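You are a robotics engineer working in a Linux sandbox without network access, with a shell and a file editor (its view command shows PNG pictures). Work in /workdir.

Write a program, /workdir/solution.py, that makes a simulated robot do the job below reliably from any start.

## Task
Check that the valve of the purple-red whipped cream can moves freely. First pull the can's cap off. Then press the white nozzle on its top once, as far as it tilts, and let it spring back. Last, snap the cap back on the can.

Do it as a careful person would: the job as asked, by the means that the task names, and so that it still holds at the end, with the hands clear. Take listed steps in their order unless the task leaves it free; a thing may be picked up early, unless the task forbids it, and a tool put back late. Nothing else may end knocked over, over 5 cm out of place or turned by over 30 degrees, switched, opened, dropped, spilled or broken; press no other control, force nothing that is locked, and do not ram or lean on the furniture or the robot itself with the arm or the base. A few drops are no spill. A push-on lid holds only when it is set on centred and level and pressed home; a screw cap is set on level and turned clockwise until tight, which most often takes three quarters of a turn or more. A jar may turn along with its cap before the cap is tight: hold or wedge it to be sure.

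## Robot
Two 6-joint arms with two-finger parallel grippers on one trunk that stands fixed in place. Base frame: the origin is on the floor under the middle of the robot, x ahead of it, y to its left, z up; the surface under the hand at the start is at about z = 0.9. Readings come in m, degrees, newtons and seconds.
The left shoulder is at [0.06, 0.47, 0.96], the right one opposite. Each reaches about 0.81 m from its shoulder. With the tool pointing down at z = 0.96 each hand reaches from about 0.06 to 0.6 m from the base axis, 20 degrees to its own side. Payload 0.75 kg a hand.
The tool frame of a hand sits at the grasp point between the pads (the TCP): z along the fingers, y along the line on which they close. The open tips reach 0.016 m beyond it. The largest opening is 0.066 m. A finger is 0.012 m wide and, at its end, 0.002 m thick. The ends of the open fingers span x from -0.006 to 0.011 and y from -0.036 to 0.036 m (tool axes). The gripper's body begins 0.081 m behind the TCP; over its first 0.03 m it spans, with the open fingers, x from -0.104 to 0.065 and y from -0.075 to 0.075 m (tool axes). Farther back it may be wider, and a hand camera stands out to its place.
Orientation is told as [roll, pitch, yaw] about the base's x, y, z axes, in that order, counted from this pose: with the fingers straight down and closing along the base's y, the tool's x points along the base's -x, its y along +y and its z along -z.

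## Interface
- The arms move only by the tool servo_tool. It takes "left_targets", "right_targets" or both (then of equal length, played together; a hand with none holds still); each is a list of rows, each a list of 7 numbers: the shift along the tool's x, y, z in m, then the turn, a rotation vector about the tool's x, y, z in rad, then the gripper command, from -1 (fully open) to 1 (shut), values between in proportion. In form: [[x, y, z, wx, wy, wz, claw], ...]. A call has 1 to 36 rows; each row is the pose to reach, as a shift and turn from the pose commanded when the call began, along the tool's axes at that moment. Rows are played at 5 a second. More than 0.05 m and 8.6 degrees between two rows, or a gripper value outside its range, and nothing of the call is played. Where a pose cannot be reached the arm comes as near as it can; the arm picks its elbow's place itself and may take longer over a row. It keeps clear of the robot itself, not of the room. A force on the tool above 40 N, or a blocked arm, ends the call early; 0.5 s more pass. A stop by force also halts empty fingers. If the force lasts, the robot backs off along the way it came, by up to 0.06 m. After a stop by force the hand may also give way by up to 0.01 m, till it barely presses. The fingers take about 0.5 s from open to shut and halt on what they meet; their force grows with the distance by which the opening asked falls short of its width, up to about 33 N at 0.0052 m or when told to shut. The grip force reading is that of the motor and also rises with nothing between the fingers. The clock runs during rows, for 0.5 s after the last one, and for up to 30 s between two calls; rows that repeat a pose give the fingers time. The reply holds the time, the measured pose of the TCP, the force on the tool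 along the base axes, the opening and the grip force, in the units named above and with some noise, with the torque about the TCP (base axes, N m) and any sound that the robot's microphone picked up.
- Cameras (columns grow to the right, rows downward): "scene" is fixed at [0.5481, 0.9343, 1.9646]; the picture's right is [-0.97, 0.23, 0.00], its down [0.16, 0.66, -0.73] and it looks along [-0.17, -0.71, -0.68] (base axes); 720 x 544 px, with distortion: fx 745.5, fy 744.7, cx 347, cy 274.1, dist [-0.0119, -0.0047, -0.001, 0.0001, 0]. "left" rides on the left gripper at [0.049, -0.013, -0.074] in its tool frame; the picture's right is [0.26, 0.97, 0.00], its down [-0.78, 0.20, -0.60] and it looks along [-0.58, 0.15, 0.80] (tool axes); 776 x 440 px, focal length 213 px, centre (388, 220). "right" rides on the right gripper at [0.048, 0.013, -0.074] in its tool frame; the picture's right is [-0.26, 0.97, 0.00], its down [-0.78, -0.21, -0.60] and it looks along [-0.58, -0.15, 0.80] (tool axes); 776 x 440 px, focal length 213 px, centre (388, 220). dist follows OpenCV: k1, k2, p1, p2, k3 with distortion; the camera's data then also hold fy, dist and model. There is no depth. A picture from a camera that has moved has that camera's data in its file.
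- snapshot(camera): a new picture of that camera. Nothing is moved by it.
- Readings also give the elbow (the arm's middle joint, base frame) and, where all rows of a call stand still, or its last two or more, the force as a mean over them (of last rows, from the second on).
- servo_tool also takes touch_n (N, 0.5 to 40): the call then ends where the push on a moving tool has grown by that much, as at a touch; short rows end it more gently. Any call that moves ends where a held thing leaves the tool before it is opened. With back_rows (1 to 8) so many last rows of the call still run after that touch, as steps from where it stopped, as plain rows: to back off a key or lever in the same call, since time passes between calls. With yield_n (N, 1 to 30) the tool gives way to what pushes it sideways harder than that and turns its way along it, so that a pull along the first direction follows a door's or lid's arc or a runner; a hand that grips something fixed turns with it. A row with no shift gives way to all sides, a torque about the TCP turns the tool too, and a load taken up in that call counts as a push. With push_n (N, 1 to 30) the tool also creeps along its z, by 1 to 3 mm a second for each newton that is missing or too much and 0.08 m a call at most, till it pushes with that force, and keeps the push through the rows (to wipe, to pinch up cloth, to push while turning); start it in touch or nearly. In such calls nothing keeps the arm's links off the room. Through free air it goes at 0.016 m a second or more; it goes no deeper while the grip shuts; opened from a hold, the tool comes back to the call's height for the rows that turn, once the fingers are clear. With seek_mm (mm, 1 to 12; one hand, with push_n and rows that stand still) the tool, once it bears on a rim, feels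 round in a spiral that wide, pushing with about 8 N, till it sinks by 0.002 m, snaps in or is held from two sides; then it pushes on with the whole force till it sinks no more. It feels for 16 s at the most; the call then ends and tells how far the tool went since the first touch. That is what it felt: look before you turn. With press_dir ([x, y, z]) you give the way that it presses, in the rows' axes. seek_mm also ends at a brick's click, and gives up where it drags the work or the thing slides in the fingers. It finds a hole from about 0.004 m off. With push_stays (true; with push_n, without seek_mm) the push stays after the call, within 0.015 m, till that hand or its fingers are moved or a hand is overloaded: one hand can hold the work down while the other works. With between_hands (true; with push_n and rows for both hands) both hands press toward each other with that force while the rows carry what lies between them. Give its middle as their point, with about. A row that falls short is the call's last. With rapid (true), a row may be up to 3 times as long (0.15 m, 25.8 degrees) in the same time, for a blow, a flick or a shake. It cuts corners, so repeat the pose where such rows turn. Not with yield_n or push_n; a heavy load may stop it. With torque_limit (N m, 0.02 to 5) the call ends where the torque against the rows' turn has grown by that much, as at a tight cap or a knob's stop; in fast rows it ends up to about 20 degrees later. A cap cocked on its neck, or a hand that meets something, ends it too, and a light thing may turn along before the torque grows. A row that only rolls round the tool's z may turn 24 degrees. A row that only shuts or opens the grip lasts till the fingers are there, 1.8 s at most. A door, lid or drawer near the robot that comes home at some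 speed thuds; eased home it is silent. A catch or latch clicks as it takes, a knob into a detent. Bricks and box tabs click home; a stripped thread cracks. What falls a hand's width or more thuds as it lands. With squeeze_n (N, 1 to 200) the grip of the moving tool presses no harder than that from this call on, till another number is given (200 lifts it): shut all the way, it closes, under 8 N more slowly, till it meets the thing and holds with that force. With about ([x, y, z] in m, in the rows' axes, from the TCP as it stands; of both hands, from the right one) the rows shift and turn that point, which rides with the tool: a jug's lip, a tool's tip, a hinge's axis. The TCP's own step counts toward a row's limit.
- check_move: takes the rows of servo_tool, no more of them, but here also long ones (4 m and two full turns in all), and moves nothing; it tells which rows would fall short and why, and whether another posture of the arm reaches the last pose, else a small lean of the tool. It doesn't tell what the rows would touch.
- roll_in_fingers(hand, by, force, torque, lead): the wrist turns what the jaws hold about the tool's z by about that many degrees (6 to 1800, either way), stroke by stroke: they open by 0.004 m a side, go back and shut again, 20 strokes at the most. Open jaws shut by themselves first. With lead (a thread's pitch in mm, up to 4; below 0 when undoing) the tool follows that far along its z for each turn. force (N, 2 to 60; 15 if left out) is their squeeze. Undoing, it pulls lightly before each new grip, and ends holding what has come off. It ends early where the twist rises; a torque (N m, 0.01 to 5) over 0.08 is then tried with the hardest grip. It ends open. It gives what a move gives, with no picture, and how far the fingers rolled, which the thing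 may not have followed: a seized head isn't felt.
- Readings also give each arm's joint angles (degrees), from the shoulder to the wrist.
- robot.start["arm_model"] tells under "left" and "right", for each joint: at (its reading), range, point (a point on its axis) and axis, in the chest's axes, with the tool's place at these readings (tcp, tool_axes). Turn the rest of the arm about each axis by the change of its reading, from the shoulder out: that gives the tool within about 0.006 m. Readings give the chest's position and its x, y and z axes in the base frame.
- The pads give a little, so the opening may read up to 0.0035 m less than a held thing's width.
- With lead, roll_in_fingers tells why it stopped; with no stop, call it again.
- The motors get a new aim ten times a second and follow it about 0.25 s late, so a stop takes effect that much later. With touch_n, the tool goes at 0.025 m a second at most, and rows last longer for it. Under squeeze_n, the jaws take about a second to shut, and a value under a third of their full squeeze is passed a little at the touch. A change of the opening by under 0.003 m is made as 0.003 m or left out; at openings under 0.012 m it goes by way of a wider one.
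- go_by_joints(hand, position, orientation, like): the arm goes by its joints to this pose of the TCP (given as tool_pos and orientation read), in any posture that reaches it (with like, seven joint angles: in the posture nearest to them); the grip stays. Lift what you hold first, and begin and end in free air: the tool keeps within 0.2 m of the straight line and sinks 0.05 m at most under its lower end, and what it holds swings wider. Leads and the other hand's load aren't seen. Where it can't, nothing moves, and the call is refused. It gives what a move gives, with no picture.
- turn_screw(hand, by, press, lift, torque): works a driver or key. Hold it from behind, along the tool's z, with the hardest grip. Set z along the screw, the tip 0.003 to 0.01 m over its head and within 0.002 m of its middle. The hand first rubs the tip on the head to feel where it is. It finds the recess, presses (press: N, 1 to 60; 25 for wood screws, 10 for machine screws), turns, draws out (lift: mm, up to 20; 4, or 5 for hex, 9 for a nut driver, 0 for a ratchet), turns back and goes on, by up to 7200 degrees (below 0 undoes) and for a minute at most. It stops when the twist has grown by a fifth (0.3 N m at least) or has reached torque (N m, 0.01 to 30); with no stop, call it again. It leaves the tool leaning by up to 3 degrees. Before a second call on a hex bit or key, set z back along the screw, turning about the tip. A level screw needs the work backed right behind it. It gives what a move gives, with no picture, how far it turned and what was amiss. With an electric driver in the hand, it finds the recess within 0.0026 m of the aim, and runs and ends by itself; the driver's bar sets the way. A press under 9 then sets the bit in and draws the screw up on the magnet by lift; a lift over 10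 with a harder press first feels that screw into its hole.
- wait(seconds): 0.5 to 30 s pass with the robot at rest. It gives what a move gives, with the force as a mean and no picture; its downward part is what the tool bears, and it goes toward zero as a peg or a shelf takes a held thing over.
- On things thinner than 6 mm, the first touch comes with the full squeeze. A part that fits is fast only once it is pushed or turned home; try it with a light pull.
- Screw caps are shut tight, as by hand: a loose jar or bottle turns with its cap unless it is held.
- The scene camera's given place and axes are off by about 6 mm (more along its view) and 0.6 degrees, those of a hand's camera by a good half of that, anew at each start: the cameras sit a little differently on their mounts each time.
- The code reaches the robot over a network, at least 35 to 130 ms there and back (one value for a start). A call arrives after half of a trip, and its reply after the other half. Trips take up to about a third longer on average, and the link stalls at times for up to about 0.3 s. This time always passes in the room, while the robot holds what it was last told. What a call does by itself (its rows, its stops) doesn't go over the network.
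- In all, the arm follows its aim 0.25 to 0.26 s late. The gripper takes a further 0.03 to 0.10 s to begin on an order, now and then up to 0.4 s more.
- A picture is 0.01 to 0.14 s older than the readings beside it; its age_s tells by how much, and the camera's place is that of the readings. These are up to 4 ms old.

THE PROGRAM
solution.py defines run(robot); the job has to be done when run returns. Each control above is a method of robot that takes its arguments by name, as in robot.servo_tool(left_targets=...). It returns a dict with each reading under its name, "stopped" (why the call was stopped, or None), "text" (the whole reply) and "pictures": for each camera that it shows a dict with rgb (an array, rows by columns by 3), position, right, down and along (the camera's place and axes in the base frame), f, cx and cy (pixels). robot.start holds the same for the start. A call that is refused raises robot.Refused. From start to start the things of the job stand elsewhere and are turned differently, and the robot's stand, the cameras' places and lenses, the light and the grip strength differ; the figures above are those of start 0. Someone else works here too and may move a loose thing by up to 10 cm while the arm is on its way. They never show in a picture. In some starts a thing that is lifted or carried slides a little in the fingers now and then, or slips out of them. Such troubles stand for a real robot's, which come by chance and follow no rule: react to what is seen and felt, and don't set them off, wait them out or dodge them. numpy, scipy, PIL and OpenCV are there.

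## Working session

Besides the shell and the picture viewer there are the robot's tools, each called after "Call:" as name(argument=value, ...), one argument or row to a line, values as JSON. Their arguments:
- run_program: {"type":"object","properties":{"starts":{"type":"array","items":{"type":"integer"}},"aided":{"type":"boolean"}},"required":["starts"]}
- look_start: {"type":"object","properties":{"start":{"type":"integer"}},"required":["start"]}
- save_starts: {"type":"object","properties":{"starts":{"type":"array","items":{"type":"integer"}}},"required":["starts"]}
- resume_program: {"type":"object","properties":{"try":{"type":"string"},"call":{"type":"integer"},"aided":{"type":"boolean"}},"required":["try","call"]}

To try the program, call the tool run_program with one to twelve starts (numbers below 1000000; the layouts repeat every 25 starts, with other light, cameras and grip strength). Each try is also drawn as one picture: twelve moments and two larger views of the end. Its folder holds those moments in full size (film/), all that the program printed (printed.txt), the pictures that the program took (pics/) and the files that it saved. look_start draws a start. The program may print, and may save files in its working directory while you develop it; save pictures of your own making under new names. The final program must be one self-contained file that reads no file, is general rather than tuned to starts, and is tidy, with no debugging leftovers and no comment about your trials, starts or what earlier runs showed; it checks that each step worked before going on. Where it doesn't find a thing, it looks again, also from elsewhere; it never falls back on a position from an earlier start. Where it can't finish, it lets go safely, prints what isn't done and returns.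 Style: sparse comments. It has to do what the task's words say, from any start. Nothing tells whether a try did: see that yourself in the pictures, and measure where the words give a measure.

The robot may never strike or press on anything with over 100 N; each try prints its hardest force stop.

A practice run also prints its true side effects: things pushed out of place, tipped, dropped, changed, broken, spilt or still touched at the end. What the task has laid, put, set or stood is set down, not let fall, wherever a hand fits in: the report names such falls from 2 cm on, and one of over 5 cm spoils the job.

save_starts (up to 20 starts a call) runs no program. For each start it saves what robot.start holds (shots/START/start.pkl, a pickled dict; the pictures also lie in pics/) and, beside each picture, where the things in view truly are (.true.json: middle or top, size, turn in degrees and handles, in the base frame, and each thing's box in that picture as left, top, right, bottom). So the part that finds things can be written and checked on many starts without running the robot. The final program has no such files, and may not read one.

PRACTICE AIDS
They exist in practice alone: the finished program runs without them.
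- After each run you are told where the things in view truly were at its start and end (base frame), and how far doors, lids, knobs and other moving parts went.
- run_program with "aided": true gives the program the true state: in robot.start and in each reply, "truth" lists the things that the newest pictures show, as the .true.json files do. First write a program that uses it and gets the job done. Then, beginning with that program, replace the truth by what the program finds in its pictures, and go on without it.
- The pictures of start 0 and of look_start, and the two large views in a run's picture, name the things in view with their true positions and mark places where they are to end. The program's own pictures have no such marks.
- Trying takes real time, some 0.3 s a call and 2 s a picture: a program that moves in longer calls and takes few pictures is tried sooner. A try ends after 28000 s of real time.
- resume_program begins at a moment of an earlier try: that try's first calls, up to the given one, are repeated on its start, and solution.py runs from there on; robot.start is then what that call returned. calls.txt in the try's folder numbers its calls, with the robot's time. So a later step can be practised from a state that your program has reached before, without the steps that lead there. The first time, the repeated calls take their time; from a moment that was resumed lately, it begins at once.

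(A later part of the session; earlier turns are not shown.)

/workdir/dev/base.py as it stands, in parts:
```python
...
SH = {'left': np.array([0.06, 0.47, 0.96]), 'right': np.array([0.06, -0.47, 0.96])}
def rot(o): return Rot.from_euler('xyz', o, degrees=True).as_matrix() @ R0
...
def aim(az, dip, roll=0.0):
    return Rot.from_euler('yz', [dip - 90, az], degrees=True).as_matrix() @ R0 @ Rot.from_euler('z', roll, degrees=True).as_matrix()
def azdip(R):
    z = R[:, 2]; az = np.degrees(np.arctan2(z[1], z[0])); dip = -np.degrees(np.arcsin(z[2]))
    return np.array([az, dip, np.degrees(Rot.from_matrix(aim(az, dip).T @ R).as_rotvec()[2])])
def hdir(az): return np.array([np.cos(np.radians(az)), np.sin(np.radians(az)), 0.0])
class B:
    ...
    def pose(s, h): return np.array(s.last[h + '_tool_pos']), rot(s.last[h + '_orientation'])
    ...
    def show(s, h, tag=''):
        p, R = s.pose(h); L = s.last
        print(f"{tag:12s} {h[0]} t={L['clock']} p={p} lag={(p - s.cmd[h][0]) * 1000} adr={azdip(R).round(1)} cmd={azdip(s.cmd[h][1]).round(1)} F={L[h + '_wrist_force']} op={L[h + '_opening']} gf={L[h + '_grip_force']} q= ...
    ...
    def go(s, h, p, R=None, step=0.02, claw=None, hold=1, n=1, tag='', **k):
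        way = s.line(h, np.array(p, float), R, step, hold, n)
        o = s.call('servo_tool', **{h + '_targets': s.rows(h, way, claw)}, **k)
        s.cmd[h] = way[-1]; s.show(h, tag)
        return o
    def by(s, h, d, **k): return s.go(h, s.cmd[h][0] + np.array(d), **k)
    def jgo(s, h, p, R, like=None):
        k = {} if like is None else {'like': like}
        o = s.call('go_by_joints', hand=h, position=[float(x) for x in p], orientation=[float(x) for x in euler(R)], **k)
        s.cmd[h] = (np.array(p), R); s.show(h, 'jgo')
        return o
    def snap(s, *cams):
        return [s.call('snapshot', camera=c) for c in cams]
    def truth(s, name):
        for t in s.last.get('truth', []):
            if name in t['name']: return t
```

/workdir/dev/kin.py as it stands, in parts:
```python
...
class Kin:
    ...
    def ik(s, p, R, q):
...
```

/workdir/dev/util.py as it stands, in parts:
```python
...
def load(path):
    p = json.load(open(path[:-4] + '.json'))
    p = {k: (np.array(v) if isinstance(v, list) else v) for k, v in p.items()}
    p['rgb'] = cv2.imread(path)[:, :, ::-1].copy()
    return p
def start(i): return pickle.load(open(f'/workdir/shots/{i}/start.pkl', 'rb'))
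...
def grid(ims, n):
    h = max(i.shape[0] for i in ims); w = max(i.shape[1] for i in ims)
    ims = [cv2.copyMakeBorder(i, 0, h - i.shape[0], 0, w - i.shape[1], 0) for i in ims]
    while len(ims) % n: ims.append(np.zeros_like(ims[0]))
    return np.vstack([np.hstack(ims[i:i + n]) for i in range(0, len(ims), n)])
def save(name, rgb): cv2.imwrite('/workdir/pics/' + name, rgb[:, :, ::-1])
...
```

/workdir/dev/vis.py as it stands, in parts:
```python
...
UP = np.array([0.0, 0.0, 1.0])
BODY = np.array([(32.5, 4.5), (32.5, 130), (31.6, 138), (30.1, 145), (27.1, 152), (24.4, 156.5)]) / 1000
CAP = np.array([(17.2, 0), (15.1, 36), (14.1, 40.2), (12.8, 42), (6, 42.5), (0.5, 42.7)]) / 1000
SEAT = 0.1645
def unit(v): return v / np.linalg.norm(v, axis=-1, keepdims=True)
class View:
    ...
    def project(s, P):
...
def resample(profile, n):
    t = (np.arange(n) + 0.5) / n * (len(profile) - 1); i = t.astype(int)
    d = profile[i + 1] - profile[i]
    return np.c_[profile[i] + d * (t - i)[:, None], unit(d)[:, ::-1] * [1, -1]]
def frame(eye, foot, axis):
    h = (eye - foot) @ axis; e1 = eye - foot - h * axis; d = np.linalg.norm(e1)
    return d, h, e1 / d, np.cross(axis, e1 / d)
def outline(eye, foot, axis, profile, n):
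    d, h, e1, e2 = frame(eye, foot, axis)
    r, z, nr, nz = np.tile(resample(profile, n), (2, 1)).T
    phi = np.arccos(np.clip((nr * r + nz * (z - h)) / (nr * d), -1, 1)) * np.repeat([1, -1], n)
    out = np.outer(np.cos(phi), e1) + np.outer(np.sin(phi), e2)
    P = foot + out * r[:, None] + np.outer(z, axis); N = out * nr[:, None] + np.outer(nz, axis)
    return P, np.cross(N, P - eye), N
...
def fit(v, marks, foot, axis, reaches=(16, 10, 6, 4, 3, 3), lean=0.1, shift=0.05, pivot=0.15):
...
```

```bash
cd /workdir; cat >> dev/vis.py <<'EOF'
def patches(eye, foot, axis, capped):
    e1, e2 = frame(eye, foot, axis)[2:]
    def band(profile, base, n):
        r, z = resample(profile, n)[:, :2].T
        return np.vstack([base + np.outer(z, axis) + np.outer(r, np.cos(a) * e1 + np.sin(a) * e2) for a in np.radians([-60, -30, 0, 30, 60])])
    def halo(profile, base, n):
        P, _, N = outline(eye, base, axis, profile, n)
        return P + 0.004 * N
    upper = np.array([(BODY[0, 0], 0.1), *BODY[2:-1]])
    seat = foot + SEAT * axis
    parts = [(band(upper, foot, 9), 1.0), (halo(upper, foot, 9), -0.7), (halo(BODY[:2], foot, 8), -0.4),
             (band(np.array([BODY[-1], (CAP[0, 0], SEAT)]), foot, 1), -0.4)]
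    if capped:
        parts += [(band(CAP[:2], seat, 5), 0.6), (halo(CAP[:4], seat, 6), -0.4)]
    else:
        parts += [(band(CAP[:2] * [1, 0.2], seat, 2), -0.3)]
    return np.vstack([p for p, w in parts]), np.concatenate([np.full(len(p), w / len(p)) for p, w in parts])
def search(v, foot, axis, span, capped=True):
    span = np.array(span, float) * np.ones(3)
    for step in (0.008, 0.004, 0.002):
        P, w = patches(v.pos, foot, axis, capped)
        shifts = np.stack(np.meshgrid(*[np.arange(-(s // step), s // step + 1) * step for s in span]), -1).reshape(-1, 3)
        px = v.f[0] * step / np.linalg.norm(foot + 0.15 * axis - v.pos)
        soft = np.pad(cv2.GaussianBlur(v.red, (0, 0), max(0.3 * px, 0.5)), 1)
        score = []
        for part in np.array_split(shifts, 1 + len(shifts) // 2000):
            uv = np.clip(v.project(P + part[:, None]) + 1, 0, np.array(soft.shape[::-1]) - 1).astype(int)
            score.append(soft[uv[..., 1], uv[..., 0]] @ w)
        score = np.concatenate(score) - 0.02 * ((shifts / np.maximum(span, 0.02)) ** 2).sum(1)
        foot = foot + shifts[np.argmax(score)]
        span = np.minimum(span, 2.01 * step)
    return foot, score.max()
EOF
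cat > dev/ex.py <<'EOF'
def see(b, h, est, span=0.016, capped=True):
    v = View(b.snap(h)[0]['pictures'][h]); marks = can_marks if capped else body_marks
    foot, axis = est
    foot, sc = search(v, foot, axis, span, capped)
    foot, axis, q, sd = fit(v, marks, foot, axis, reaches=(10, 6, 4, 3, 3, 3), lean=0.05)
    p, R = b.pose(h)
    print('   see', h, 'neck', foot + axis * 0.165, 'lean', np.degrees(axis[:2]).round(1), 'sc', round(sc, 2), 'q', round(q, 2), 'tcp in can', round((p - foot) @ axis, 4), 'off', (level(axis).T @ (p - foot) @ np.c_[hdir(azdip(R)[0]), hdir(azdip(R)[0] + 90)] * 1000).round(1), 'true adr', azdip(level(axis).T @ R).round(1))
    assert q > 0.4
    return foot, axis
def level(axis):
    return Rot.from_rotvec(np.cross(UP, axis)).as_matrix()
def reach(b, h, p, R, n=2, **k):
    for i in range(n):
        pm, Rm = b.pose(h); pc, Rc = b.cmd[h]
        b.go(h, pc + p - pm, R @ Rm.T @ Rc, **k)
def ikq(b, h, p, R, sign):
    K = Kin(b.r.start, h); d = p - SH[h]
    q = K.ik(p, R, np.radians([abs(np.degrees(np.arctan2(d[1], d[0]))), 0, 110, 0, 30 * sign, 0]))
    return [float(x) for x in np.insert(np.degrees(q), 2, 0)]
EOF
cat > dev/e2.py <<'EOF'
def run(robot):
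    b = B(robot)
    c = np.array(b.truth('cream can')['centre']); c[2] = 0.9
    AZ = {}; est = {}
    DIP = {'left': -3, 'right': 38}
    for h, z in (('left', 1.07), ('right', 1.11)):
        d = c - SH[h]; az = AZ[h] = np.degrees(np.arctan2(d[1], d[0]))
        p = c - hdir(az) * 0.12; p[2] = z
        b.jgo(h, p, aim(az, DIP[h]), like=ikq(b, h, p, aim(az, DIP[h]), np.sign(DIP[h])))
    for h in SH:
        est[h] = see(b, h, (c, UP), span=0.04)
    h = 'left'
    for back, z in ((0.09, 0.17), (0.06, 0.17), (0.03, 0.17), (0.0, 0.17), (0, 0.16), (0, 0.16)):
        foot, axis = est[h]; L = level(axis)
        reach(b, h, foot + L @ (UP * z - hdir(AZ[h]) * back), L @ aim(AZ[h], DIP[h]), tag='approach', step=0.008)
        est[h] = see(b, h, est[h])
    est['right'] = see(b, 'right', est['right'])
    b.snap('scene')
    for i in range(10):
        b.by(h, -est[h][1] * 0.005, tag='down')
        if i % 3 == 0: see(b, h, est[h]); print(b.truth('cream can'))
    est['right'] = see(b, 'right', est['right'])
    b.snap('scene')
    b.by(h, [0, 0, 0], claw=1, hold=4, tag='shut')
    est[h] = see(b, h, est[h])
    est['right'] = see(b, 'right', est['right'])
    b.snap('scene')
    print(b.truth('cream can'))
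EOF
cat dev/base.py dev/vis.py dev/kin.py dev/ex.py dev/e2.py > solution.py
```

```text
(no output)
```

Call:
run_program(
  starts=[13],
  aided=true,
)

```text
start 13: the program crashed; ended at 30 s after 34 calls; force stops 0; side effects: cream can is still touched; picture: runs/005_start13/film.png
truly, at the start (base frame, m): whipped cream can middle [0.42, -0.001, 0.984], turned 59.0 degrees; can cap middle [0.42, -0.001, 1.088], turned 59.0 degrees; stand mixer beater middle [0.67, -0.66, 1.031], turned to 0.0 degrees (shut 0.0, open 180.0); mixer bowl middle [0.67, -0.678, 1.016], turned -90.0 degrees
truly, at the end (base frame, m): whipped cream can middle [0.42, -0.001, 0.984], turned 59.0 degrees; can cap middle [0.42, -0.001, 1.088], turned 59.0 degrees; glass of banana pudding middle [0.765, -0.077, 0.98], turned -92.0 degrees; banana slice middle [0.697, -0.219, 0.934], turned -38.0 degrees; banana slice middle [0.717, -0.198, 0.931], turned -120.0 degrees; banana slice middle [0.685, -0.248, 0.937], turned 74.0 degrees; banana slice middle [0.751, -0.159, 0.936], turned 159.0 degrees; banana slice middle [0.716, -0.246, 0.931], turned 46.0 degrees; banana slice middle [0.78, -0.154, 0.94], turned -10.0 degrees; serving spoon middle [0.756, 0.201, 0.913], turned -6.0 degrees; banana slice middle [0.776, -0.184, 0.932], turned 74.0 degrees; embossed plate middle [0.752, -0.224, 0.929], turned -78.0 degrees; banana slice middle [0.716, -0.276, 0.939], turned -150.0 degrees; banana slice middle [0.768, -0.218, 0.939], turned 99.0 degrees; banana slice middle [0.778, -0.216, 0.94], turned -81.0 degrees; wooden cutting board middle [0.784, -0.199, 0.91], turned -92.0 degrees
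truly, parts that move: stand mixer beater turns from 0 (shut) to 180 (open) degrees: 0 at the start, 0 to 0 on the way, 0 at the end
 left neck [ 0.407  -0.0138  1.078 ] lean [-7.  -0.9] sc 0.79 q 0.46 tcp in can 0.1492 off [-2.9 -1.1] true adr [-52.6  -2.4  -1.2]
{'name': 'whipped cream can', 'centre': [0.42, -0.001, 0.984], 'size': [0.066, 0.066, 0.168], 'yaw': 59.0, 'tilt': 0, 'foot_top_z': [0.9, 1.067]}
down         l t=25.1 p=[ 0.406  -0.0117  1.057 ] lag=[ 0.2848  0.0086 -4.2993] adr=[-52.9  -5.9   4.8] cmd=[-53.3  -6.9   4.7] F=[1.6, -3.2, 7.1] op=0.0659 gf=0.0 q=[54.9, 20.0, 0.0, 108.1, 2.7, -44.0, -7.1] stop=None
down         l t=26.1 p=[ 0.4059 -0.0122  1.0519] lag=[-0.3435 -0.5965 -4.4284] adr=[-53.2  -6.1   4.8] cmd=[-53.3  -6.9   4.7] F=[3.1, -2.4, 7.4] op=0.0659 gf=0.0 q=[54.9, 20.7, 0.0, 108.3, 2.6, -45.1, -6.9] stop=None
down         l t=27.1 p=[ 0.4058 -0.012   1.0476] lag=[-0.9719 -0.5016 -3.7575] adr=[-53.2  -6.1   4.8] cmd=[-53.3  -6.9   4.7] F=[0.8, -3.0, 6.3] op=0.0659 gf=0.1 q=[54.9, 21.2, 0.0, 108.5, 2.5, -45.9, -6.8] stop=None
   see left neck [ 0.4027 -0.0121  1.0712] lean [-5.4 -1.6] sc 0.75 q 0.6 tcp in can 0.1412 off [1.  0.3] true adr [-52.7  -4.2  -0.4]
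{'name': 'whipped cream can', 'centre': [0.42, -0.001, 0.984], 'size': [0.066, 0.066, 0.168], 'yaw': 59.0, 'tilt': 0, 'foot_top_z': [0.9, 1.067]}
down         l t=28.2 p=[ 0.4063 -0.0125  1.0408] lag=[-1.0002 -1.1066 -5.5866] adr=[-53.2  -6.    4.9] cmd=[-53.3  -6.9   4.7] F=[-0.8, -0.8, 5.9] op=0.0659 gf=0.0 q=[54.9, 22.0, 0.0, 108.6, 2.4, -46.6, -6.8] stop=None
down         l t=29.2 p=[ 0.4068 -0.0128  1.0368] lag=[-1.0285 -1.5117 -4.6157] adr=[-53.1  -6.1   4.9] cmd=[-53.3  -6.9   4.7] F=[0.2, -1.7, 5.9] op=0.0659 gf=0.1 q=[54.9, 22.7, 0.0, 108.6, 2.4, -47.4, -6.7] stop=None
down         l t=30.2 p=[ 0.4075 -0.0123  1.0322] lag=[-0.8569 -1.1168 -4.2448] adr=[-53.2  -6.1   4.8] cmd=[-53.3  -6.9   4.7] F=[1.7, -4.0, 6.1] op=0.0659 gf=0.0 q=[54.8, 23.2, 0.0, 108.8, 2.1, -48.2, -6.5] stop=None
   see left neck [ 0.4192 -0.0205  1.0414] lean [-6.  -2.9] sc 0.66 q 0.16 tcp in can 0.1566 off [-13.8  -5.4] true adr [-52.5  -4.8  -1.8]
Traceback (most recent call last):
  File "solution.py", line 265, in run
    if i % 3 == 0: see(b, h, est[h]); print(b.truth('cream can'))
                   ~~~^^^^^^^^^^^^^^
  File "solution.py", line 233, in see
    assert q > 0.4
           ^^^^^^^
AssertionError
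```

```bash
cd /workdir; cut -c1-250 runs/005_start13/printed.txt | grep -v approach | head -20; cd dev; python3 -c "
from util import *
fs=sorted(glob.glob('/workdir/runs/005_start13/pics/0*.png'))
print([f.split('/')[-1] for f in fs])
save('o.png',grid([load(f)['rgb'] for f in [fs[3],fs[6],fs[10],fs[11],fs[12],fs[-1]]],2))"
```

```text
jgo          l t=4.0 p=[0.3488 0.0914 1.0539] lag=[  1.6715  -2.9402 -16.1   ] adr=[-52.6  -0.8   0. ] cmd=[-52.6  -3.    0. ] F=[7.6, -11.6, -3.6] op=0.0659 gf=0.0 q=[52.7, 0.2, 0.0, 133.8, 0.2, -44.8, -0.2] stop=None
jgo          r t=6.3 p=[ 0.3477 -0.0977  1.1084] lag=[ 0.7672 -1.5097 -1.6   ] adr=[52.2 38.7 -0.1] cmd=[52.5 38.   0. ] F=[1.3, -0.2, 6.7] op=0.0659 gf=0.0 q=[52.4, -8.2, 0.0, 104.3, -0.2, 32.6, 0.2] stop=None
   see left neck [ 0.401  -0.0156  1.0752] lean [-5.1 -1.9] sc 1.09 q 0.93 tcp in can 0.1449 off [-117.7   21.7] true adr [-52.6   0.8  -5.2]
   see right neck [ 0.4271 -0.0048  1.0473] lean [-2.7 -1.8] sc 1.5 q 0.74 tcp in can 0.2326 off [-118.7    4.6] true adr [53.1 41.7  1.3]
   see left neck [ 0.4044 -0.0135  1.0769] lean [-4.8 -2.3] sc 1.46 q 0.94 tcp in can 0.1683 off [-90.4  -4.5] true adr [-52.5  -3.8   0. ]
   see left neck [ 0.4055 -0.0132  1.0749] lean [-4.5 -2.9] sc 1.39 q 0.9 tcp in can 0.1713 off [-59.9  -0.7] true adr [-52.8  -3.4  -0.3]
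   see left neck [ 0.4065 -0.0124  1.0739] lean [-5.4 -2. ] sc 1.3 q 0.87 tcp in can 0.171 off [-29.4  -2.6] true adr [-53.   -1.7   0. ]
   see left neck [ 0.4068 -0.0117  1.0722] lean [-5.4 -1.9] sc 1.07 q 0.86 tcp in can 0.17 off [ 1.4 -0.6] true adr [-52.6  -2.6   0.2]
   see left neck [ 0.4057 -0.0122  1.0727] lean [-5.8 -0.6] sc 0.92 q 0.55 tcp in can 0.1599 off [0.4 1.7] true adr [-52.5  -1.8   0.4]
   see left neck [ 0.4049 -0.0117  1.0719] lean [-6.1 -1.2] sc 0.93 q 0.6 tcp in can 0.1601 off [0.2 0.9] true adr [-52.5  -3.2  -0.7]
   see right neck [ 0.4283 -0.0034  1.0475] lean [-5.7 -5.1] sc 1.26 q 0.5 tcp in can 0.2381 off [-115.5    5.4] true adr [53.5 46.4  1.7]
down         l t=24.0 p=[ 0.4063 -0.0119  1.0621] lag=[ 1.1131 -0.0864 -4.1702] adr=[-53.1  -5.9   4.9] cmd=[-53.3  -6.9   4.7] F=[2.0, -1.7, 6.6] op=0.0659 gf=0.1 q=[54.9, 19.5, 0.0, 107.8, 2.8, -43.2, -7.2] stop=None
   see left neck [ 0.407  -0.0138  1.078 ] lean [-7.  -0.9] sc 0.79 q 0.46 tcp in can 0.1492 off [-2.9 -1.1] true adr [-52.6  -2.4  -1.2]
{'name': 'whipped cream can', 'centre': [0.42, -0.001, 0.984], 'size': [0.066, 0.066, 0.168], 'yaw': 59.0, 'tilt': 0, 'foot_top_z': [0.9, 1.067]}
down         l t=25.1 p=[ 0.406  -0.0117  1.057 ] lag=[ 0.2848  0.0086 -4.2993] adr=[-52.9  -5.9   4.8] cmd=[-53.3  -6.9   4.7] F=[1.6, -3.2, 7.1] op=0.0659 gf=0.0 q=[54.9, 20.0, 0.0, 108.1, 2.7, -44.0, -7.1] stop=None
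down         l t=26.1 p=[ 0.4059 -0.0122  1.0519] lag=[-0.3435 -0.5965 -4.4284] adr=[-53.2  -6.1   4.8] cmd=[-53.3  -6.9   4.7] F=[3.1, -2.4, 7.4] op=0.0659 gf=0.0 q=[54.9, 20.7, 0.0, 108.3, 2.6, -45.1, -6.9] stop=None
down         l t=27.1 p=[ 0.4058 -0.012   1.0476] lag=[-0.9719 -0.5016 -3.7575] adr=[-53.2  -6.1   4.8] cmd=[-53.3  -6.9   4.7] F=[0.8, -3.0, 6.3] op=0.0659 gf=0.1 q=[54.9, 21.2, 0.0, 108.5, 2.5, -45.9, -6.8] stop=None
   see left neck [ 0.4027 -0.0121  1.0712] lean [-5.4 -1.6] sc 0.75 q 0.6 tcp in can 0.1412 off [1.  0.3] true adr [-52.7  -4.2  -0.4]
{'name': 'whipped cream can', 'centre': [0.42, -0.001, 0.984], 'size': [0.066, 0.066, 0.168], 'yaw': 59.0, 'tilt': 0, 'foot_top_z': [0.9, 1.067]}
down         l t=28.2 p=[ 0.4063 -0.0125  1.0408] lag=[-1.0002 -1.1066 -5.5866] adr=[-53.2  -6.    4.9] cmd=[-53.3  -6.9   4.7] F=[-0.8, -0.8, 5.9] op=0.0659 gf=0.0 q=[54.9, 22.0, 0.0, 108.6, 2.4, -46.6, -6.8] stop=None
['000_left.png', '000_right.png', '000_scene.png', '004_left.png', '005_right.png', '008_left.png', '012_left.png', '015_left.png', '019_left.png', '022_left.png', '026_left.png', '027_right.png', '028_scene.png', '030_left.png', '034_left.png', '039_left.png']
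```

View /workdir/pics/o.png

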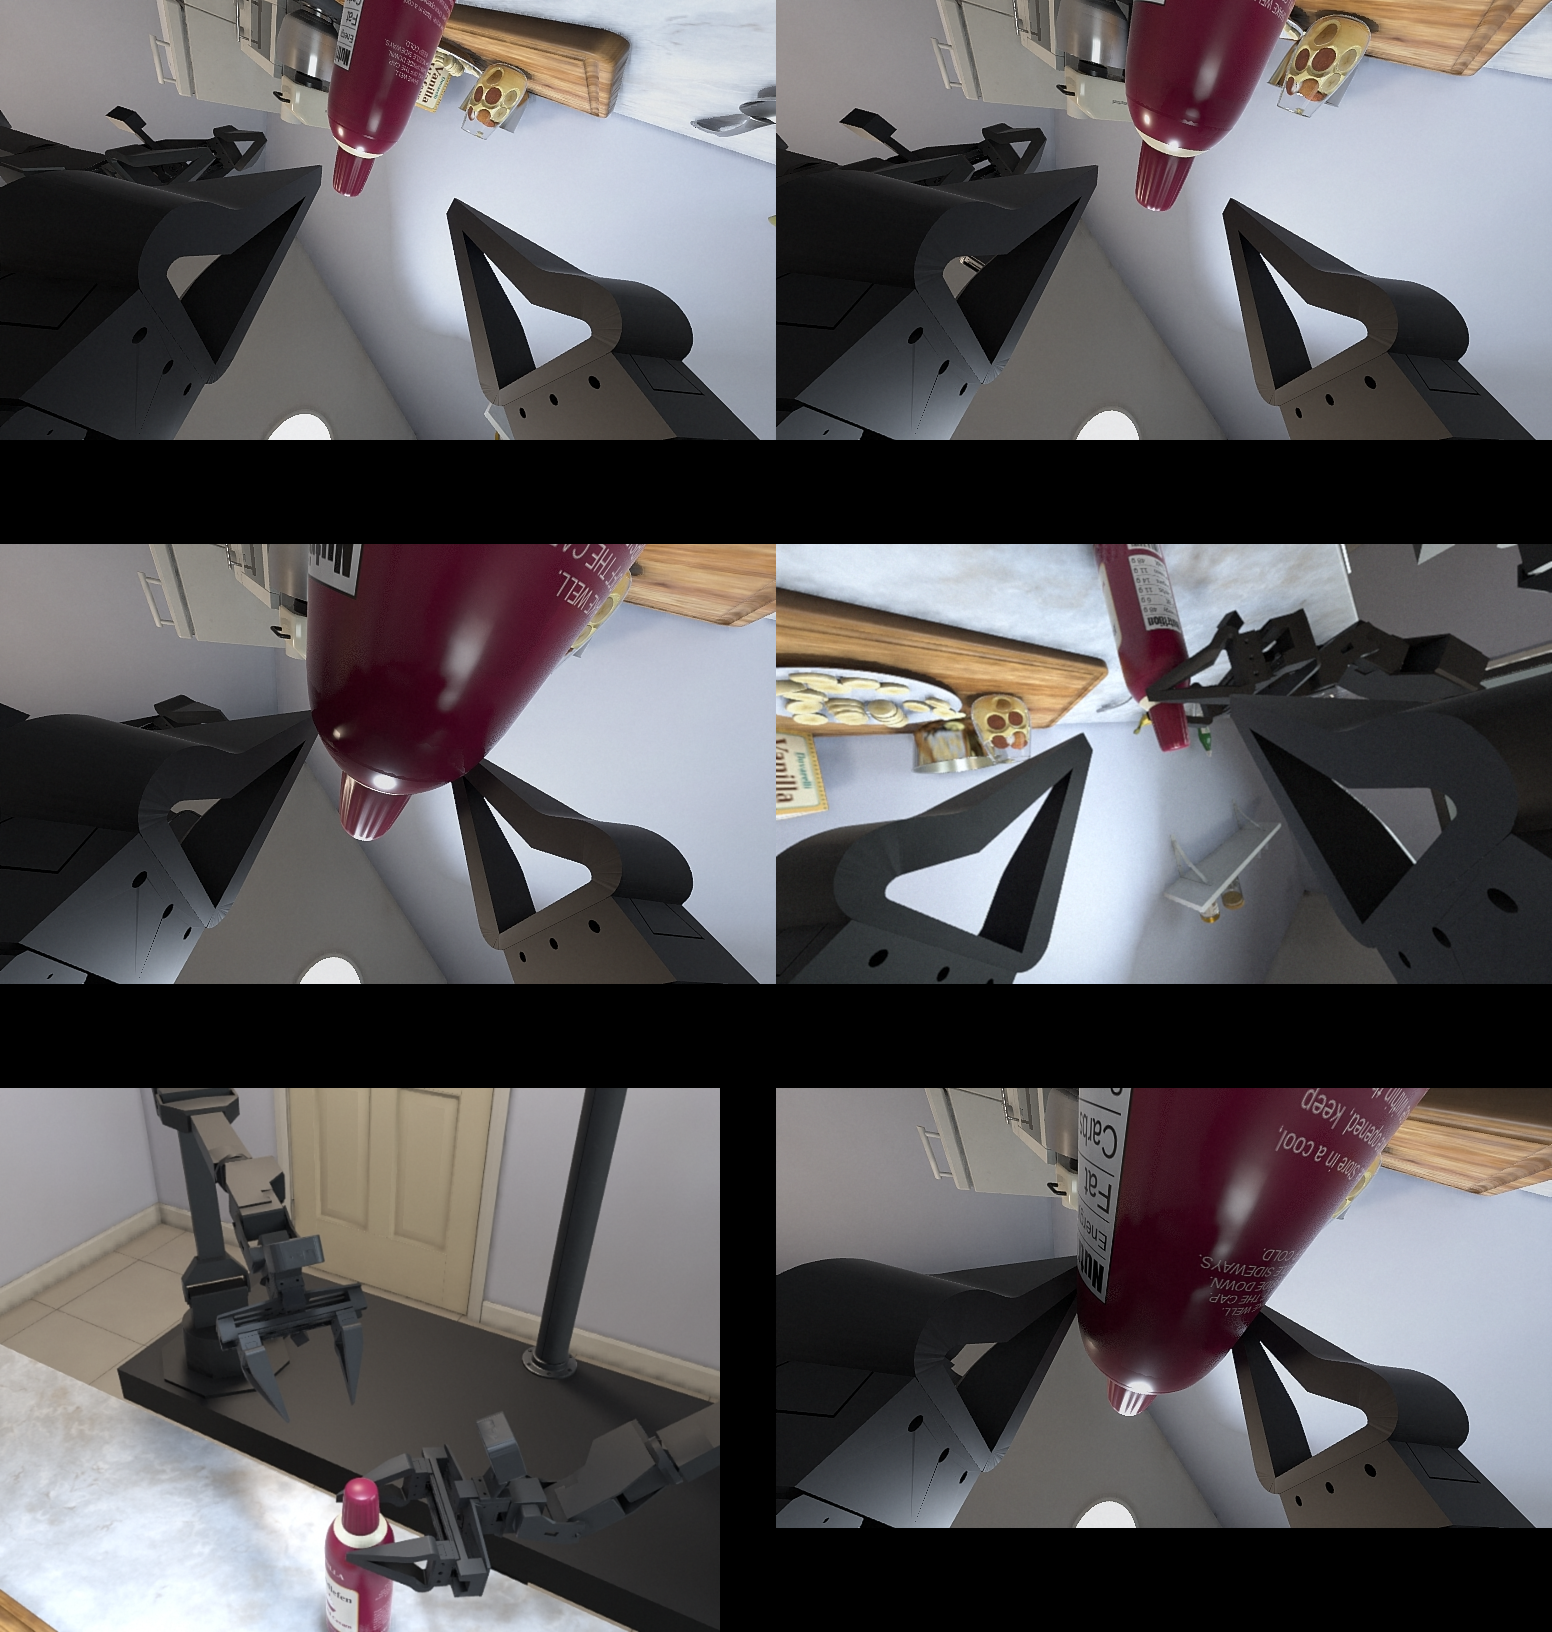

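```bash
cd /workdir; tail -4 runs/005_start13/calls.txt; cat >> dev/ex.py <<'EOF'
def resume(robot, folder, ncall, st):
    b = B(robot)
    log = pickle.load(open(f'/workdir/runs/{folder}/state.pkl', 'rb'))
    b.cmd, b.claw = log[ncall]
    b.st = pickle.load(open(f'/workdir/shots/{st}/start.pkl', 'rb'))
    return b
EOF
cat > dev/e3.py <<'EOF'
def run(robot):
    b = B(robot)
    print(list(robot.start.keys()))
    log = pickle.load(open('/workdir/runs/005_start13/log.pkl', 'rb'))
    for name, k, o, _ in log[:33]:
        if name == 'go_by_joints': b.cmd[k['hand']] = (np.array(k['position']), rot(k['orientation']))
        elif name == 'servo_tool':
            for h in SH:
                if h + '_targets' in k:
                    r = k[h + '_targets'][-1]; p, R = b.cmd[h]; b.cmd[h] = (p + R @ r[:3], R @ Rot.from_rotvec(r[3:6]).as_matrix())
    h = 'left'; ax = unit(np.array([-0.094, -0.033, 1]))
    b.by(h, -ax * 0.012, step=0.004, tag='down')
    b.by(h, [0, 0, 0], claw=1, hold=4, tag='shut')
    h = 'right'
    est = see(b, h, (np.array([0.4271, -0.0048, 1.0473]) - 0.165 * unit(np.array([-.047, -.03, 1])), unit(np.array([-.047, -.03, 1]))))
    print(b.truth('cream can'))
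    for back, z in ((0.06, 0.205), (0.03, 0.19), (0.0, 0.187), (0, 0.187)):
        foot, axis = est; L = level(axis)
        reach(b, h, foot + L @ (UP * z - hdir(52.5) * back), L @ aim(52.5, 38), tag='approach', step=0.008)
        est = see(b, h, est)
    b.by(h, [0, 0, 0], claw=1, hold=4, tag='shut')
    est = see(b, h, est); print(b.truth('cream can'), b.truth('cap'))
    b.snap('scene', 'left')
    for i in range(14):
        o = b.by(h, est[1] * 0.005, tag='pull'); b.show('left')
        print('    ', [l for l in o['text'].split('\n') if not l.startswith(('left', 'right', 'chest', 'clock'))], b.truth('cream can')['centre'], b.truth('cap')['centre'])
    b.snap('scene', 'left', 'right')
    print(b.last['truth'])
EOF
cat dev/base.py dev/vis.py dev/kin.py dev/ex.py dev/e3.py > solution.py
```

```text
31 28.2 s servo_tool
32 29.2 s servo_tool
33 30.2 s servo_tool
34 30.3 s snapshot
```

Call:
resume_program(
  try="005_start13",
  call=33,
  aided=true,
)

```text
start 13: the program ran to its end; ended at 61 s after 36 calls; force stops 0; side effects: cream can is still touched; cream can/cap is still touched; picture: runs/006_start13/film.png
truly, at the start (base frame, m): whipped cream can middle [0.42, -0.001, 0.984], turned 59.0 degrees; can cap middle [0.42, -0.001, 1.088], turned 59.0 degrees; stand mixer beater middle [0.67, -0.66, 1.031], turned to 0.0 degrees (shut 0.0, open 180.0); mixer bowl middle [0.67, -0.678, 1.016], turned -90.0 degrees
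truly, at the end (base frame, m): whipped cream can middle [0.422, 0.001, 0.984], turned 60.0 degrees; cream nozzle middle [0.423, 0.001, 1.083], turned to 0.0 degrees (shut 0.0, open 14.0); can cap middle [0.423, 0.005, 1.156], turned 58.0 degrees; valve stem middle [0.423, 0.001, 1.068], turned to 0.0 degrees (shut -14.0, open 14.0); glass of banana pudding middle [0.765, -0.077, 0.98], turned -92.0 degrees; banana slice middle [0.751, -0.159, 0.936], turned 159.0 degrees; banana slice middle [0.78, -0.154, 0.94], turned -10.0 degrees; serving spoon middle [0.756, 0.201, 0.913], turned -6.0 degrees; banana slice middle [0.776, -0.184, 0.932], turned 74.0 degrees; embossed plate middle [0.752, -0.224, 0.929], turned -78.0 degrees; wooden cutting board middle [0.784, -0.199, 0.91], turned -92.0 degrees; stemless glass middle [0.67, 0.34, 0.96], turned -92.0 degrees
truly, parts that move: stand mixer beater turns from 0 (shut) to 180 (open) degrees: 0 at the start, 0 to 0 on the way, 0 at the end; cream nozzle turns from 0 (shut) to 14 (open) degrees: 0 at the start, 0 to 0 on the way, 0 at the end; valve stem turns from -14 (shut) to 14 (open) degrees: 0 at the start, 0 to 0 on the way, 0 at the end
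, 0.984] [0.424, 0.006, 1.142]
pull         r t=60.0 p=[0.4258 0.0015 1.1392] lag=[  1.8118   0.1742 -11.6353] adr=[50.5 42.1 -3.2] cmd=[50.8 40.8 -2.9] F=[-10.7, -14.4, -9.9] op=0.0335 gf=32.4 q=[52.8, 18.6, 0.0, 62.2, -2.3, 51.3, -0.2] stop=None
             l t=60.0 p=[ 0.4086 -0.0117  1.0211] lag=[-0.8793 -0.9108 -3.4039] adr=[-53.4  -6.5   4.8] cmd=[-53.3  -6.9   4.7] F=[0.1, -1.2, 3.2] op=0.0618 gf=32.4 q=[54.5, 24.9, 0.0, 109.1, 1.4, -50.6, -5.9] stop=None
     [] [0.422, 0.001, 0.984] [0.424, 0.005, 1.149]
pull         r t=60.9 p=[0.4254 0.001  1.1455] lag=[  1.3489  -0.6985 -10.321 ] adr=[50.5 41.9 -3.1] cmd=[50.8 40.8 -2.9] F=[-10.9, -15.6, -8.9] op=0.0335 gf=31.7 q=[52.8, 18.7, 0.0, 61.0, -2.2, 52.4, -0.3] stop=None
             l t=60.9 p=[ 0.4085 -0.0117  1.0211] lag=[-0.9793 -0.9108 -3.4039] adr=[-53.4  -6.6   4.9] cmd=[-53.3  -6.9   4.7] F=[-0.9, -1.4, 4.5] op=0.0618 gf=33.3 q=[54.5, 24.9, 0.0, 109.1, 1.4, -50.6, -5.9] stop=None
     [] [0.422, 0.001, 0.984] [0.423, 0.005, 1.156]
[{'name': 'whipped cream can', 'centre': [0.422, 0.001, 0.984], 'size': [0.066, 0.066, 0.168], 'yaw': 60.0, 'tilt': 0, 'foot_top_z': [0.9, 1.068]}, {'name': 'can cap', 'centre': [0.423, 0.005, 1.156], 'size': [0.036, 0.035, 0.039], 'yaw': 58.0, 'tilt': 3, 'foot_top_z': [1.135, 1.176]}, {'name': 'glass of banana pudding', 'centre': [0.765, -0.077, 0.98], 'size': [0.089, 0.089, 0.12], 'yaw': -92.0, 'tilt': 0, 'foot_top_z': [0.92, 1.04]}, {'name': 'banana slice', 'centre': [0.751, -0.159, 0.936], 'size': [0.029, 0.027, 0.008], 'yaw': 159.0, 'tilt': 24, 'foot_top_z': [0.925, 0.948]}, {'name': 'banana slice', 'centre': [0.78, -0.154, 0.94], 'size': [0.026, 0.029, 0.009], 'yaw': -10.0, 'tilt': 13, 'foot_top_z': [0.931, 0.948]}, {'name': 'serving spoon', 'centre': [0.756, 0.201, 0.913],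 'size': [0.249, 0.051, 0.025], 'yaw': -6.0, 'tilt': 0, 'foot_top_z': [0.9, 0.925], 'handles': [[0.801, 0.196, 0.916]]}, {'name': 'banana slice', 'centre': [0.776, -0.184, 0.932], 'size': [0.028, 0.028, 0.009], 'yaw': 74.0, 'tilt': 3, 'foot_top_z': [0.926, 0.938]}, {'name': 'embossed plate', 'centre': [0.752, -0.224, 0.929], 'size': [0.186, 0.186, 0.018], 'yaw': -78.0, 'tilt': 0, 'foot_top_z': [0.92, 0.938]}, {'name': 'wooden cutting board', 'centre': [0.784, -0.199, 0.91], 'size': [0.56, 0.38, 0.02], 'yaw': -92.0, 'tilt': 0, 'foot_top_z': [0.9, 0.92]}, {'name': 'stemless glass', 'centre': [0.67, 0.34, 0.96], 'size': [0.089, 0.089, 0.12], 'yaw': -92.0, 'tilt': 0, 'foot_top_z': [0.9, 1.02]}]
```

```bash
cd /workdir; cut -c1-175 runs/006_start13/printed.txt | grep -v approach | head -56; cd dev; python3 -c "
from util import *
fs=sorted(glob.glob('/workdir/runs/006_start13/pics/0*.png'))
print([f.split('/')[-1] for f in fs])
save('o.png',grid([load(f)['rgb'] for f in fs[-6:]],2))"
```

```text
['stopped', 'text', 'clock', 'left_tool_pos', 'left_orientation', 'left_wrist_force', 'left_ft_torque', 'left_opening', 'left_grip_force', 'left_joint angles', 'left_elbow', '
down         l t=31.8 p=[ 0.4073 -0.0121  1.0215] lag=[-2.1793 -1.3108 -3.0039] adr=[-53.4  -6.2   4.9] cmd=[-53.3  -6.9   4.7] F=[0.2, -4.2, 6.3] op=0.0659 gf=0.0 q=[54.7, 24
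shut         l t=33.5 p=[ 0.4071 -0.0122  1.0212] lag=[-2.3793 -1.4108 -3.3039] adr=[-53.7  -6.5   5. ] cmd=[-53.3  -6.9   4.7] F=[2.1, -3.4, 5.4] op=0.0618 gf=33.0 q=[54.6, 2
   see right neck [ 0.4296 -0.0015  1.0478] lean [-5.7 -4.7] sc 1.36 q 0.6 tcp in can 0.2364 off [-118.     5.4] true adr [53.7 46.2  2. ]
{'name': 'whipped cream can', 'centre': [0.421, 0.0, 0.984], 'size': [0.066, 0.066, 0.168], 'yaw': 59.0, 'tilt': 0, 'foot_top_z': [0.9, 1.068]}
   see right neck [ 0.4213 -0.0044  1.0497] lean [0.3 3.5] sc 1.28 q 0.85 tcp in can 0.193 off [-57.9  -9.4] true adr [51.8 27.6 -0. ]
   see right neck [ 0.4226 -0.0069  1.0532] lean [0.7 4.1] sc 1.36 q 0.81 tcp in can 0.1861 off [-28.5   1.5] true adr [52.4 37.5 -0.1]
   see right neck [ 0.4228 -0.0064  1.0545] lean [0.7 4.2] sc 1.35 q 0.92 tcp in can 0.1857 off [ 0.1 -0.3] true adr [53.  37.8  0.4]
   see right neck [ 0.4228 -0.0066  1.0545] lean [0.6 4.3] sc 1.32 q 0.92 tcp in can 0.1872 off [ 0.2 -1.1] true adr [52.4 38.   0. ]
shut         r t=46.9 p=[ 0.4212 -0.0031  1.0767] lag=[-1.9706  0.4186 -9.3212] adr=[51.  41.7 -2.7] cmd=[50.8 40.8 -2.9] F=[-6.1, -6.8, -0.4] op=0.0338 gf=33.2 q=[52.7, 16.4,
   see right neck [ 0.423  -0.0065  1.0545] lean [0.7 4.3] sc 1.38 q 0.84 tcp in can 0.1874 off [0.  2.8] true adr [52.7 37.9  0. ]
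{'name': 'whipped cream can', 'centre': [0.421, 0.0, 0.984], 'size': [0.066, 0.066, 0.168], 'yaw': 59.0, 'tilt': 0, 'foot_top_z': [0.9, 1.068]} {'name': 'can cap', 'centre': [
pull         r t=48.2 p=[ 0.4213 -0.0031  1.0769] lag=[ -1.9335   0.0459 -14.1069] adr=[50.8 42.3 -2.7] cmd=[50.8 40.8 -2.9] F=[-10.3, -14.1, -5.6] op=0.0338 gf=32.7 q=[52.7, 
             l t=48.2 p=[ 0.4072 -0.012   1.0211] lag=[-2.2793 -1.2108 -3.4039] adr=[-53.5  -6.6   4.9] cmd=[-53.3  -6.9   4.7] F=[-1.9, 1.7, 4.7] op=0.0618 gf=32.9 q=[54.6, 2
     [] [0.421, 0.0, 0.984] [0.421, 0.001, 1.088]
pull         r t=49.2 p=[ 0.4215 -0.0032  1.077 ] lag=[ -1.7964  -0.4267 -18.9926] adr=[50.8 42.9 -2.8] cmd=[50.8 40.8 -2.9] F=[-10.2, -15.3, -9.7] op=0.0338 gf=32.9 q=[52.7, 
             l t=49.2 p=[ 0.4072 -0.0121  1.0212] lag=[-2.2793 -1.3108 -3.3039] adr=[-53.5  -6.6   4.9] cmd=[-53.3  -6.9   4.7] F=[-1.4, 1.7, 4.1] op=0.0618 gf=33.2 q=[54.6, 2
     [] [0.421, 0.0, 0.984] [0.421, 0.001, 1.088]
pull         r t=50.1 p=[ 0.4218 -0.0033  1.0774] lag=[ -1.5593  -0.8993 -23.5783] adr=[50.7 43.5 -2.9] cmd=[50.8 40.8 -2.9] F=[-12.4, -16.4, -11.2] op=0.0338 gf=32.9 q=[52.7,
             l t=50.1 p=[ 0.4073 -0.0121  1.0213] lag=[-2.1793 -1.3108 -3.2039] adr=[-53.5  -6.6   4.9] cmd=[-53.3  -6.9   4.7] F=[-1.8, 1.4, 4.1] op=0.0618 gf=33.0 q=[54.6, 2
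     [] [0.421, 0.0, 0.984] [0.421, 0.001, 1.088]
pull         r t=51.1 p=[ 0.4223 -0.003   1.0779] lag=[ -1.1221  -0.972  -28.064 ] adr=[50.7 44.2 -2.9] cmd=[50.8 40.8 -2.9] F=[-13.3, -16.6, -13.6] op=0.0338 gf=32.9 q=[52.7,
             l t=51.1 p=[ 0.4077 -0.0118  1.0218] lag=[-1.7793 -1.0108 -2.7039] adr=[-53.5  -6.7   4.8] cmd=[-53.3  -6.9   4.7] F=[-1.7, 1.6, 4.3] op=0.0618 gf=32.6 q=[54.6, 2
     [] [0.422, 0.0, 0.984] [0.422, 0.001, 1.088]
pull         r t=52.1 p=[ 0.4226 -0.0027  1.0791] lag=[ -0.885   -1.0446 -31.8497] adr=[50.5 44.7 -3.1] cmd=[50.8 40.8 -2.9] F=[-14.4, -18.2, -19.0] op=0.0338 gf=32.1 q=[52.7,
             l t=52.1 p=[ 0.4077 -0.0119  1.0228] lag=[-1.7793 -1.1108 -1.7039] adr=[-53.5  -6.9   4.8] cmd=[-53.3  -6.9   4.7] F=[-1.2, 1.4, 4.4] op=0.0618 gf=33.1 q=[54.5, 2
     [] [0.422, 0.0, 0.985] [0.422, 0.001, 1.089]
pull         r t=53.1 p=[ 0.4228 -0.0024  1.0817] lag=[ -0.7479  -1.1173 -34.2354] adr=[50.5 44.9 -3.2] cmd=[50.8 40.8 -2.9] F=[-15.0, -19.4, -21.1] op=0.0335 gf=32.4 q=[52.7,
             l t=53.1 p=[ 0.4081 -0.0113  1.0253] lag=[-1.3793 -0.5108  0.7961] adr=[-53.5  -7.2   4.8] cmd=[-53.3  -6.9   4.7] F=[-1.7, 1.8, 7.3] op=0.0618 gf=32.4 q=[54.5, 2
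     [] [0.422, 0.0, 0.988] [0.422, 0.002, 1.092]
pull         r t=54.1 p=[0.4252 0.0009 1.0946] lag=[  1.5892   1.8101 -26.3211] adr=[50.5 43.8 -3.2] cmd=[50.8 40.8 -2.9] F=[-1.5, -3.1, -6.4] op=0.0335 gf=32.1 q=[52.8, 18.5,
             l t=54.1 p=[ 0.4087 -0.0116  1.0212] lag=[-0.7793 -0.8108 -3.3039] adr=[-53.4  -6.6   4.7] cmd=[-53.3  -6.9   4.7] F=[-0.2, -1.5, 4.4] op=0.0618 gf=32.7 q=[54.5, 
     ['heard: pop'] [0.422, 0.001, 0.984] [0.424, 0.005, 1.105]
pull         r t=55.1 p=[0.4256 0.0015 1.1015] lag=[  1.9263   2.0374 -24.4068] adr=[50.6 43.3 -3.2] cmd=[50.8 40.8 -2.9] F=[-3.8, -4.4, -7.7] op=0.0335 gf=31.9 q=[52.8, 18.5,
             l t=55.1 p=[ 0.4086 -0.0117  1.0212] lag=[-0.8793 -0.9108 -3.3039] adr=[-53.3  -6.6   4.7] cmd=[-53.3  -6.9   4.7] F=[-0.8, 0.1, 4.6] op=0.0618 gf=32.9 q=[54.5, 2
     [] [0.422, 0.001, 0.984] [0.424, 0.006, 1.112]
pull         r t=56.1 p=[0.4259 0.0018 1.1089] lag=[  2.1634   1.9648 -21.9925] adr=[50.4 43.  -3.3] cmd=[50.8 40.8 -2.9] F=[-5.1, -7.3, -8.6] op=0.0335 gf=31.7 q=[52.8, 18.5,
             l t=56.1 p=[ 0.4086 -0.0117  1.0211] lag=[-0.8793 -0.9108 -3.4039] adr=[-53.4  -6.6   4.8] cmd=[-53.3  -6.9   4.7] F=[0.4, -1.7, 5.0] op=0.0618 gf=33.2 q=[54.5, 2
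     [] [0.422, 0.001, 0.984] [0.424, 0.006, 1.119]
pull         r t=57.0 p=[0.4259 0.0019 1.1164] lag=[  2.1005   1.6921 -19.4782] adr=[50.4 42.8 -3.2] cmd=[50.8 40.8 -2.9] F=[-5.4, -7.1, -8.3] op=0.0335 gf=32.1 q=[52.8, 18.6,
             l t=57.0 p=[ 0.4086 -0.0117  1.0211] lag=[-0.8793 -0.9108 -3.4039] adr=[-53.4  -6.6   4.8] cmd=[-53.3  -6.9   4.7] F=[0.5, -0.6, 4.4] op=0.0618 gf=32.2 q=[54.5, 2
     [] [0.422, 0.001, 0.984] [0.424, 0.006, 1.127]
pull         r t=58.0 p=[0.4257 0.0016 1.1228] lag=[  1.8376   1.0195 -18.0639] adr=[50.4 42.7 -3.2] cmd=[50.8 40.8 -2.9] F=[-6.3, -8.5, -9.0] op=0.0335 gf=32.4 q=[52.8, 18.6,
             l t=58.0 p=[ 0.4086 -0.0117  1.0211] lag=[-0.8793 -0.9108 -3.4039] adr=[-53.4  -6.5   4.8] cmd=[-53.3  -6.9   4.7] F=[0.2, -1.2, 4.7] op=0.0618 gf=32.8 q=[54.5, 2
     [] [0.422, 0.001, 0.984] [0.424, 0.006, 1.133]
pull         r t=59.0 p=[0.4261 0.0017 1.1317] lag=[  2.1747   0.7468 -14.1496] adr=[50.5 42.3 -3.2] cmd=[50.8 40.8 -2.9] F=[-8.9, -12.0, -9.5] op=0.0335 gf=32.5 q=[52.8, 18.6
             l t=59.0 p=[ 0.4086 -0.0117  1.0211] lag=[-0.8793 -0.9108 -3.4039] adr=[-53.4  -6.5   4.8] cmd=[-53.3  -6.9   4.7] F=[0.0, -1.3, 4.4] op=0.0618 gf=32.8 q=[54.5, 2
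     [] [0.422, 0.001, 0.984] [0.424, 0.006, 1.142]
pull         r t=60.0 p=[0.4258 0.0015 1.1392] lag=[  1.8118   0.1742 -11.6353] adr=[50.5 42.1 -3.2] cmd=[50.8 40.8 -2.9] F=[-10.7, -14.4, -9.9] op=0.0335 gf=32.4 q=[52.8, 18.
             l t=60.0 p=[ 0.4086 -0.0117  1.0211] lag=[-0.8793 -0.9108 -3.4039] adr=[-53.4  -6.5   4.8] cmd=[-53.3  -6.9   4.7] F=[0.1, -1.2, 3.2] op=0.0618 gf=32.4 q=[54.5, 2
     [] [0.422, 0.001, 0.984] [0.424, 0.005, 1.149]
pull         r t=60.9 p=[0.4254 0.001  1.1455] lag=[  1.3489  -0.6985 -10.321 ] adr=[50.5 41.9 -3.1] cmd=[50.8 40.8 -2.9] F=[-10.9, -15.6, -8.9] op=0.0335 gf=31.7 q=[52.8, 18.
             l t=60.9 p=[ 0.4085 -0.0117  1.0211] lag=[-0.9793 -0.9108 -3.4039] adr=[-53.4  -6.6   4.9] cmd=[-53.3  -6.9   4.7] F=[-0.9, -1.4, 4.5] op=0.0618 gf=33.3 q=[54.5, 
     [] [0.422, 0.001, 0.984] [0.423, 0.005, 1.156]
[{'name': 'whipped cream can', 'centre': [0.422, 0.001, 0.984], 'size': [0.066, 0.066, 0.168], 'yaw': 60.0, 'tilt': 0, 'foot_top_z': [0.9, 1.068]}, {'name': 'can cap', 'centre
['043_right.png', '046_right.png', '050_right.png', '053_right.png', '057_right.png', '059_right.png', '060_scene.png', '061_left.png', '078_scene.png', '079_left.png', '080_right.png']
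```

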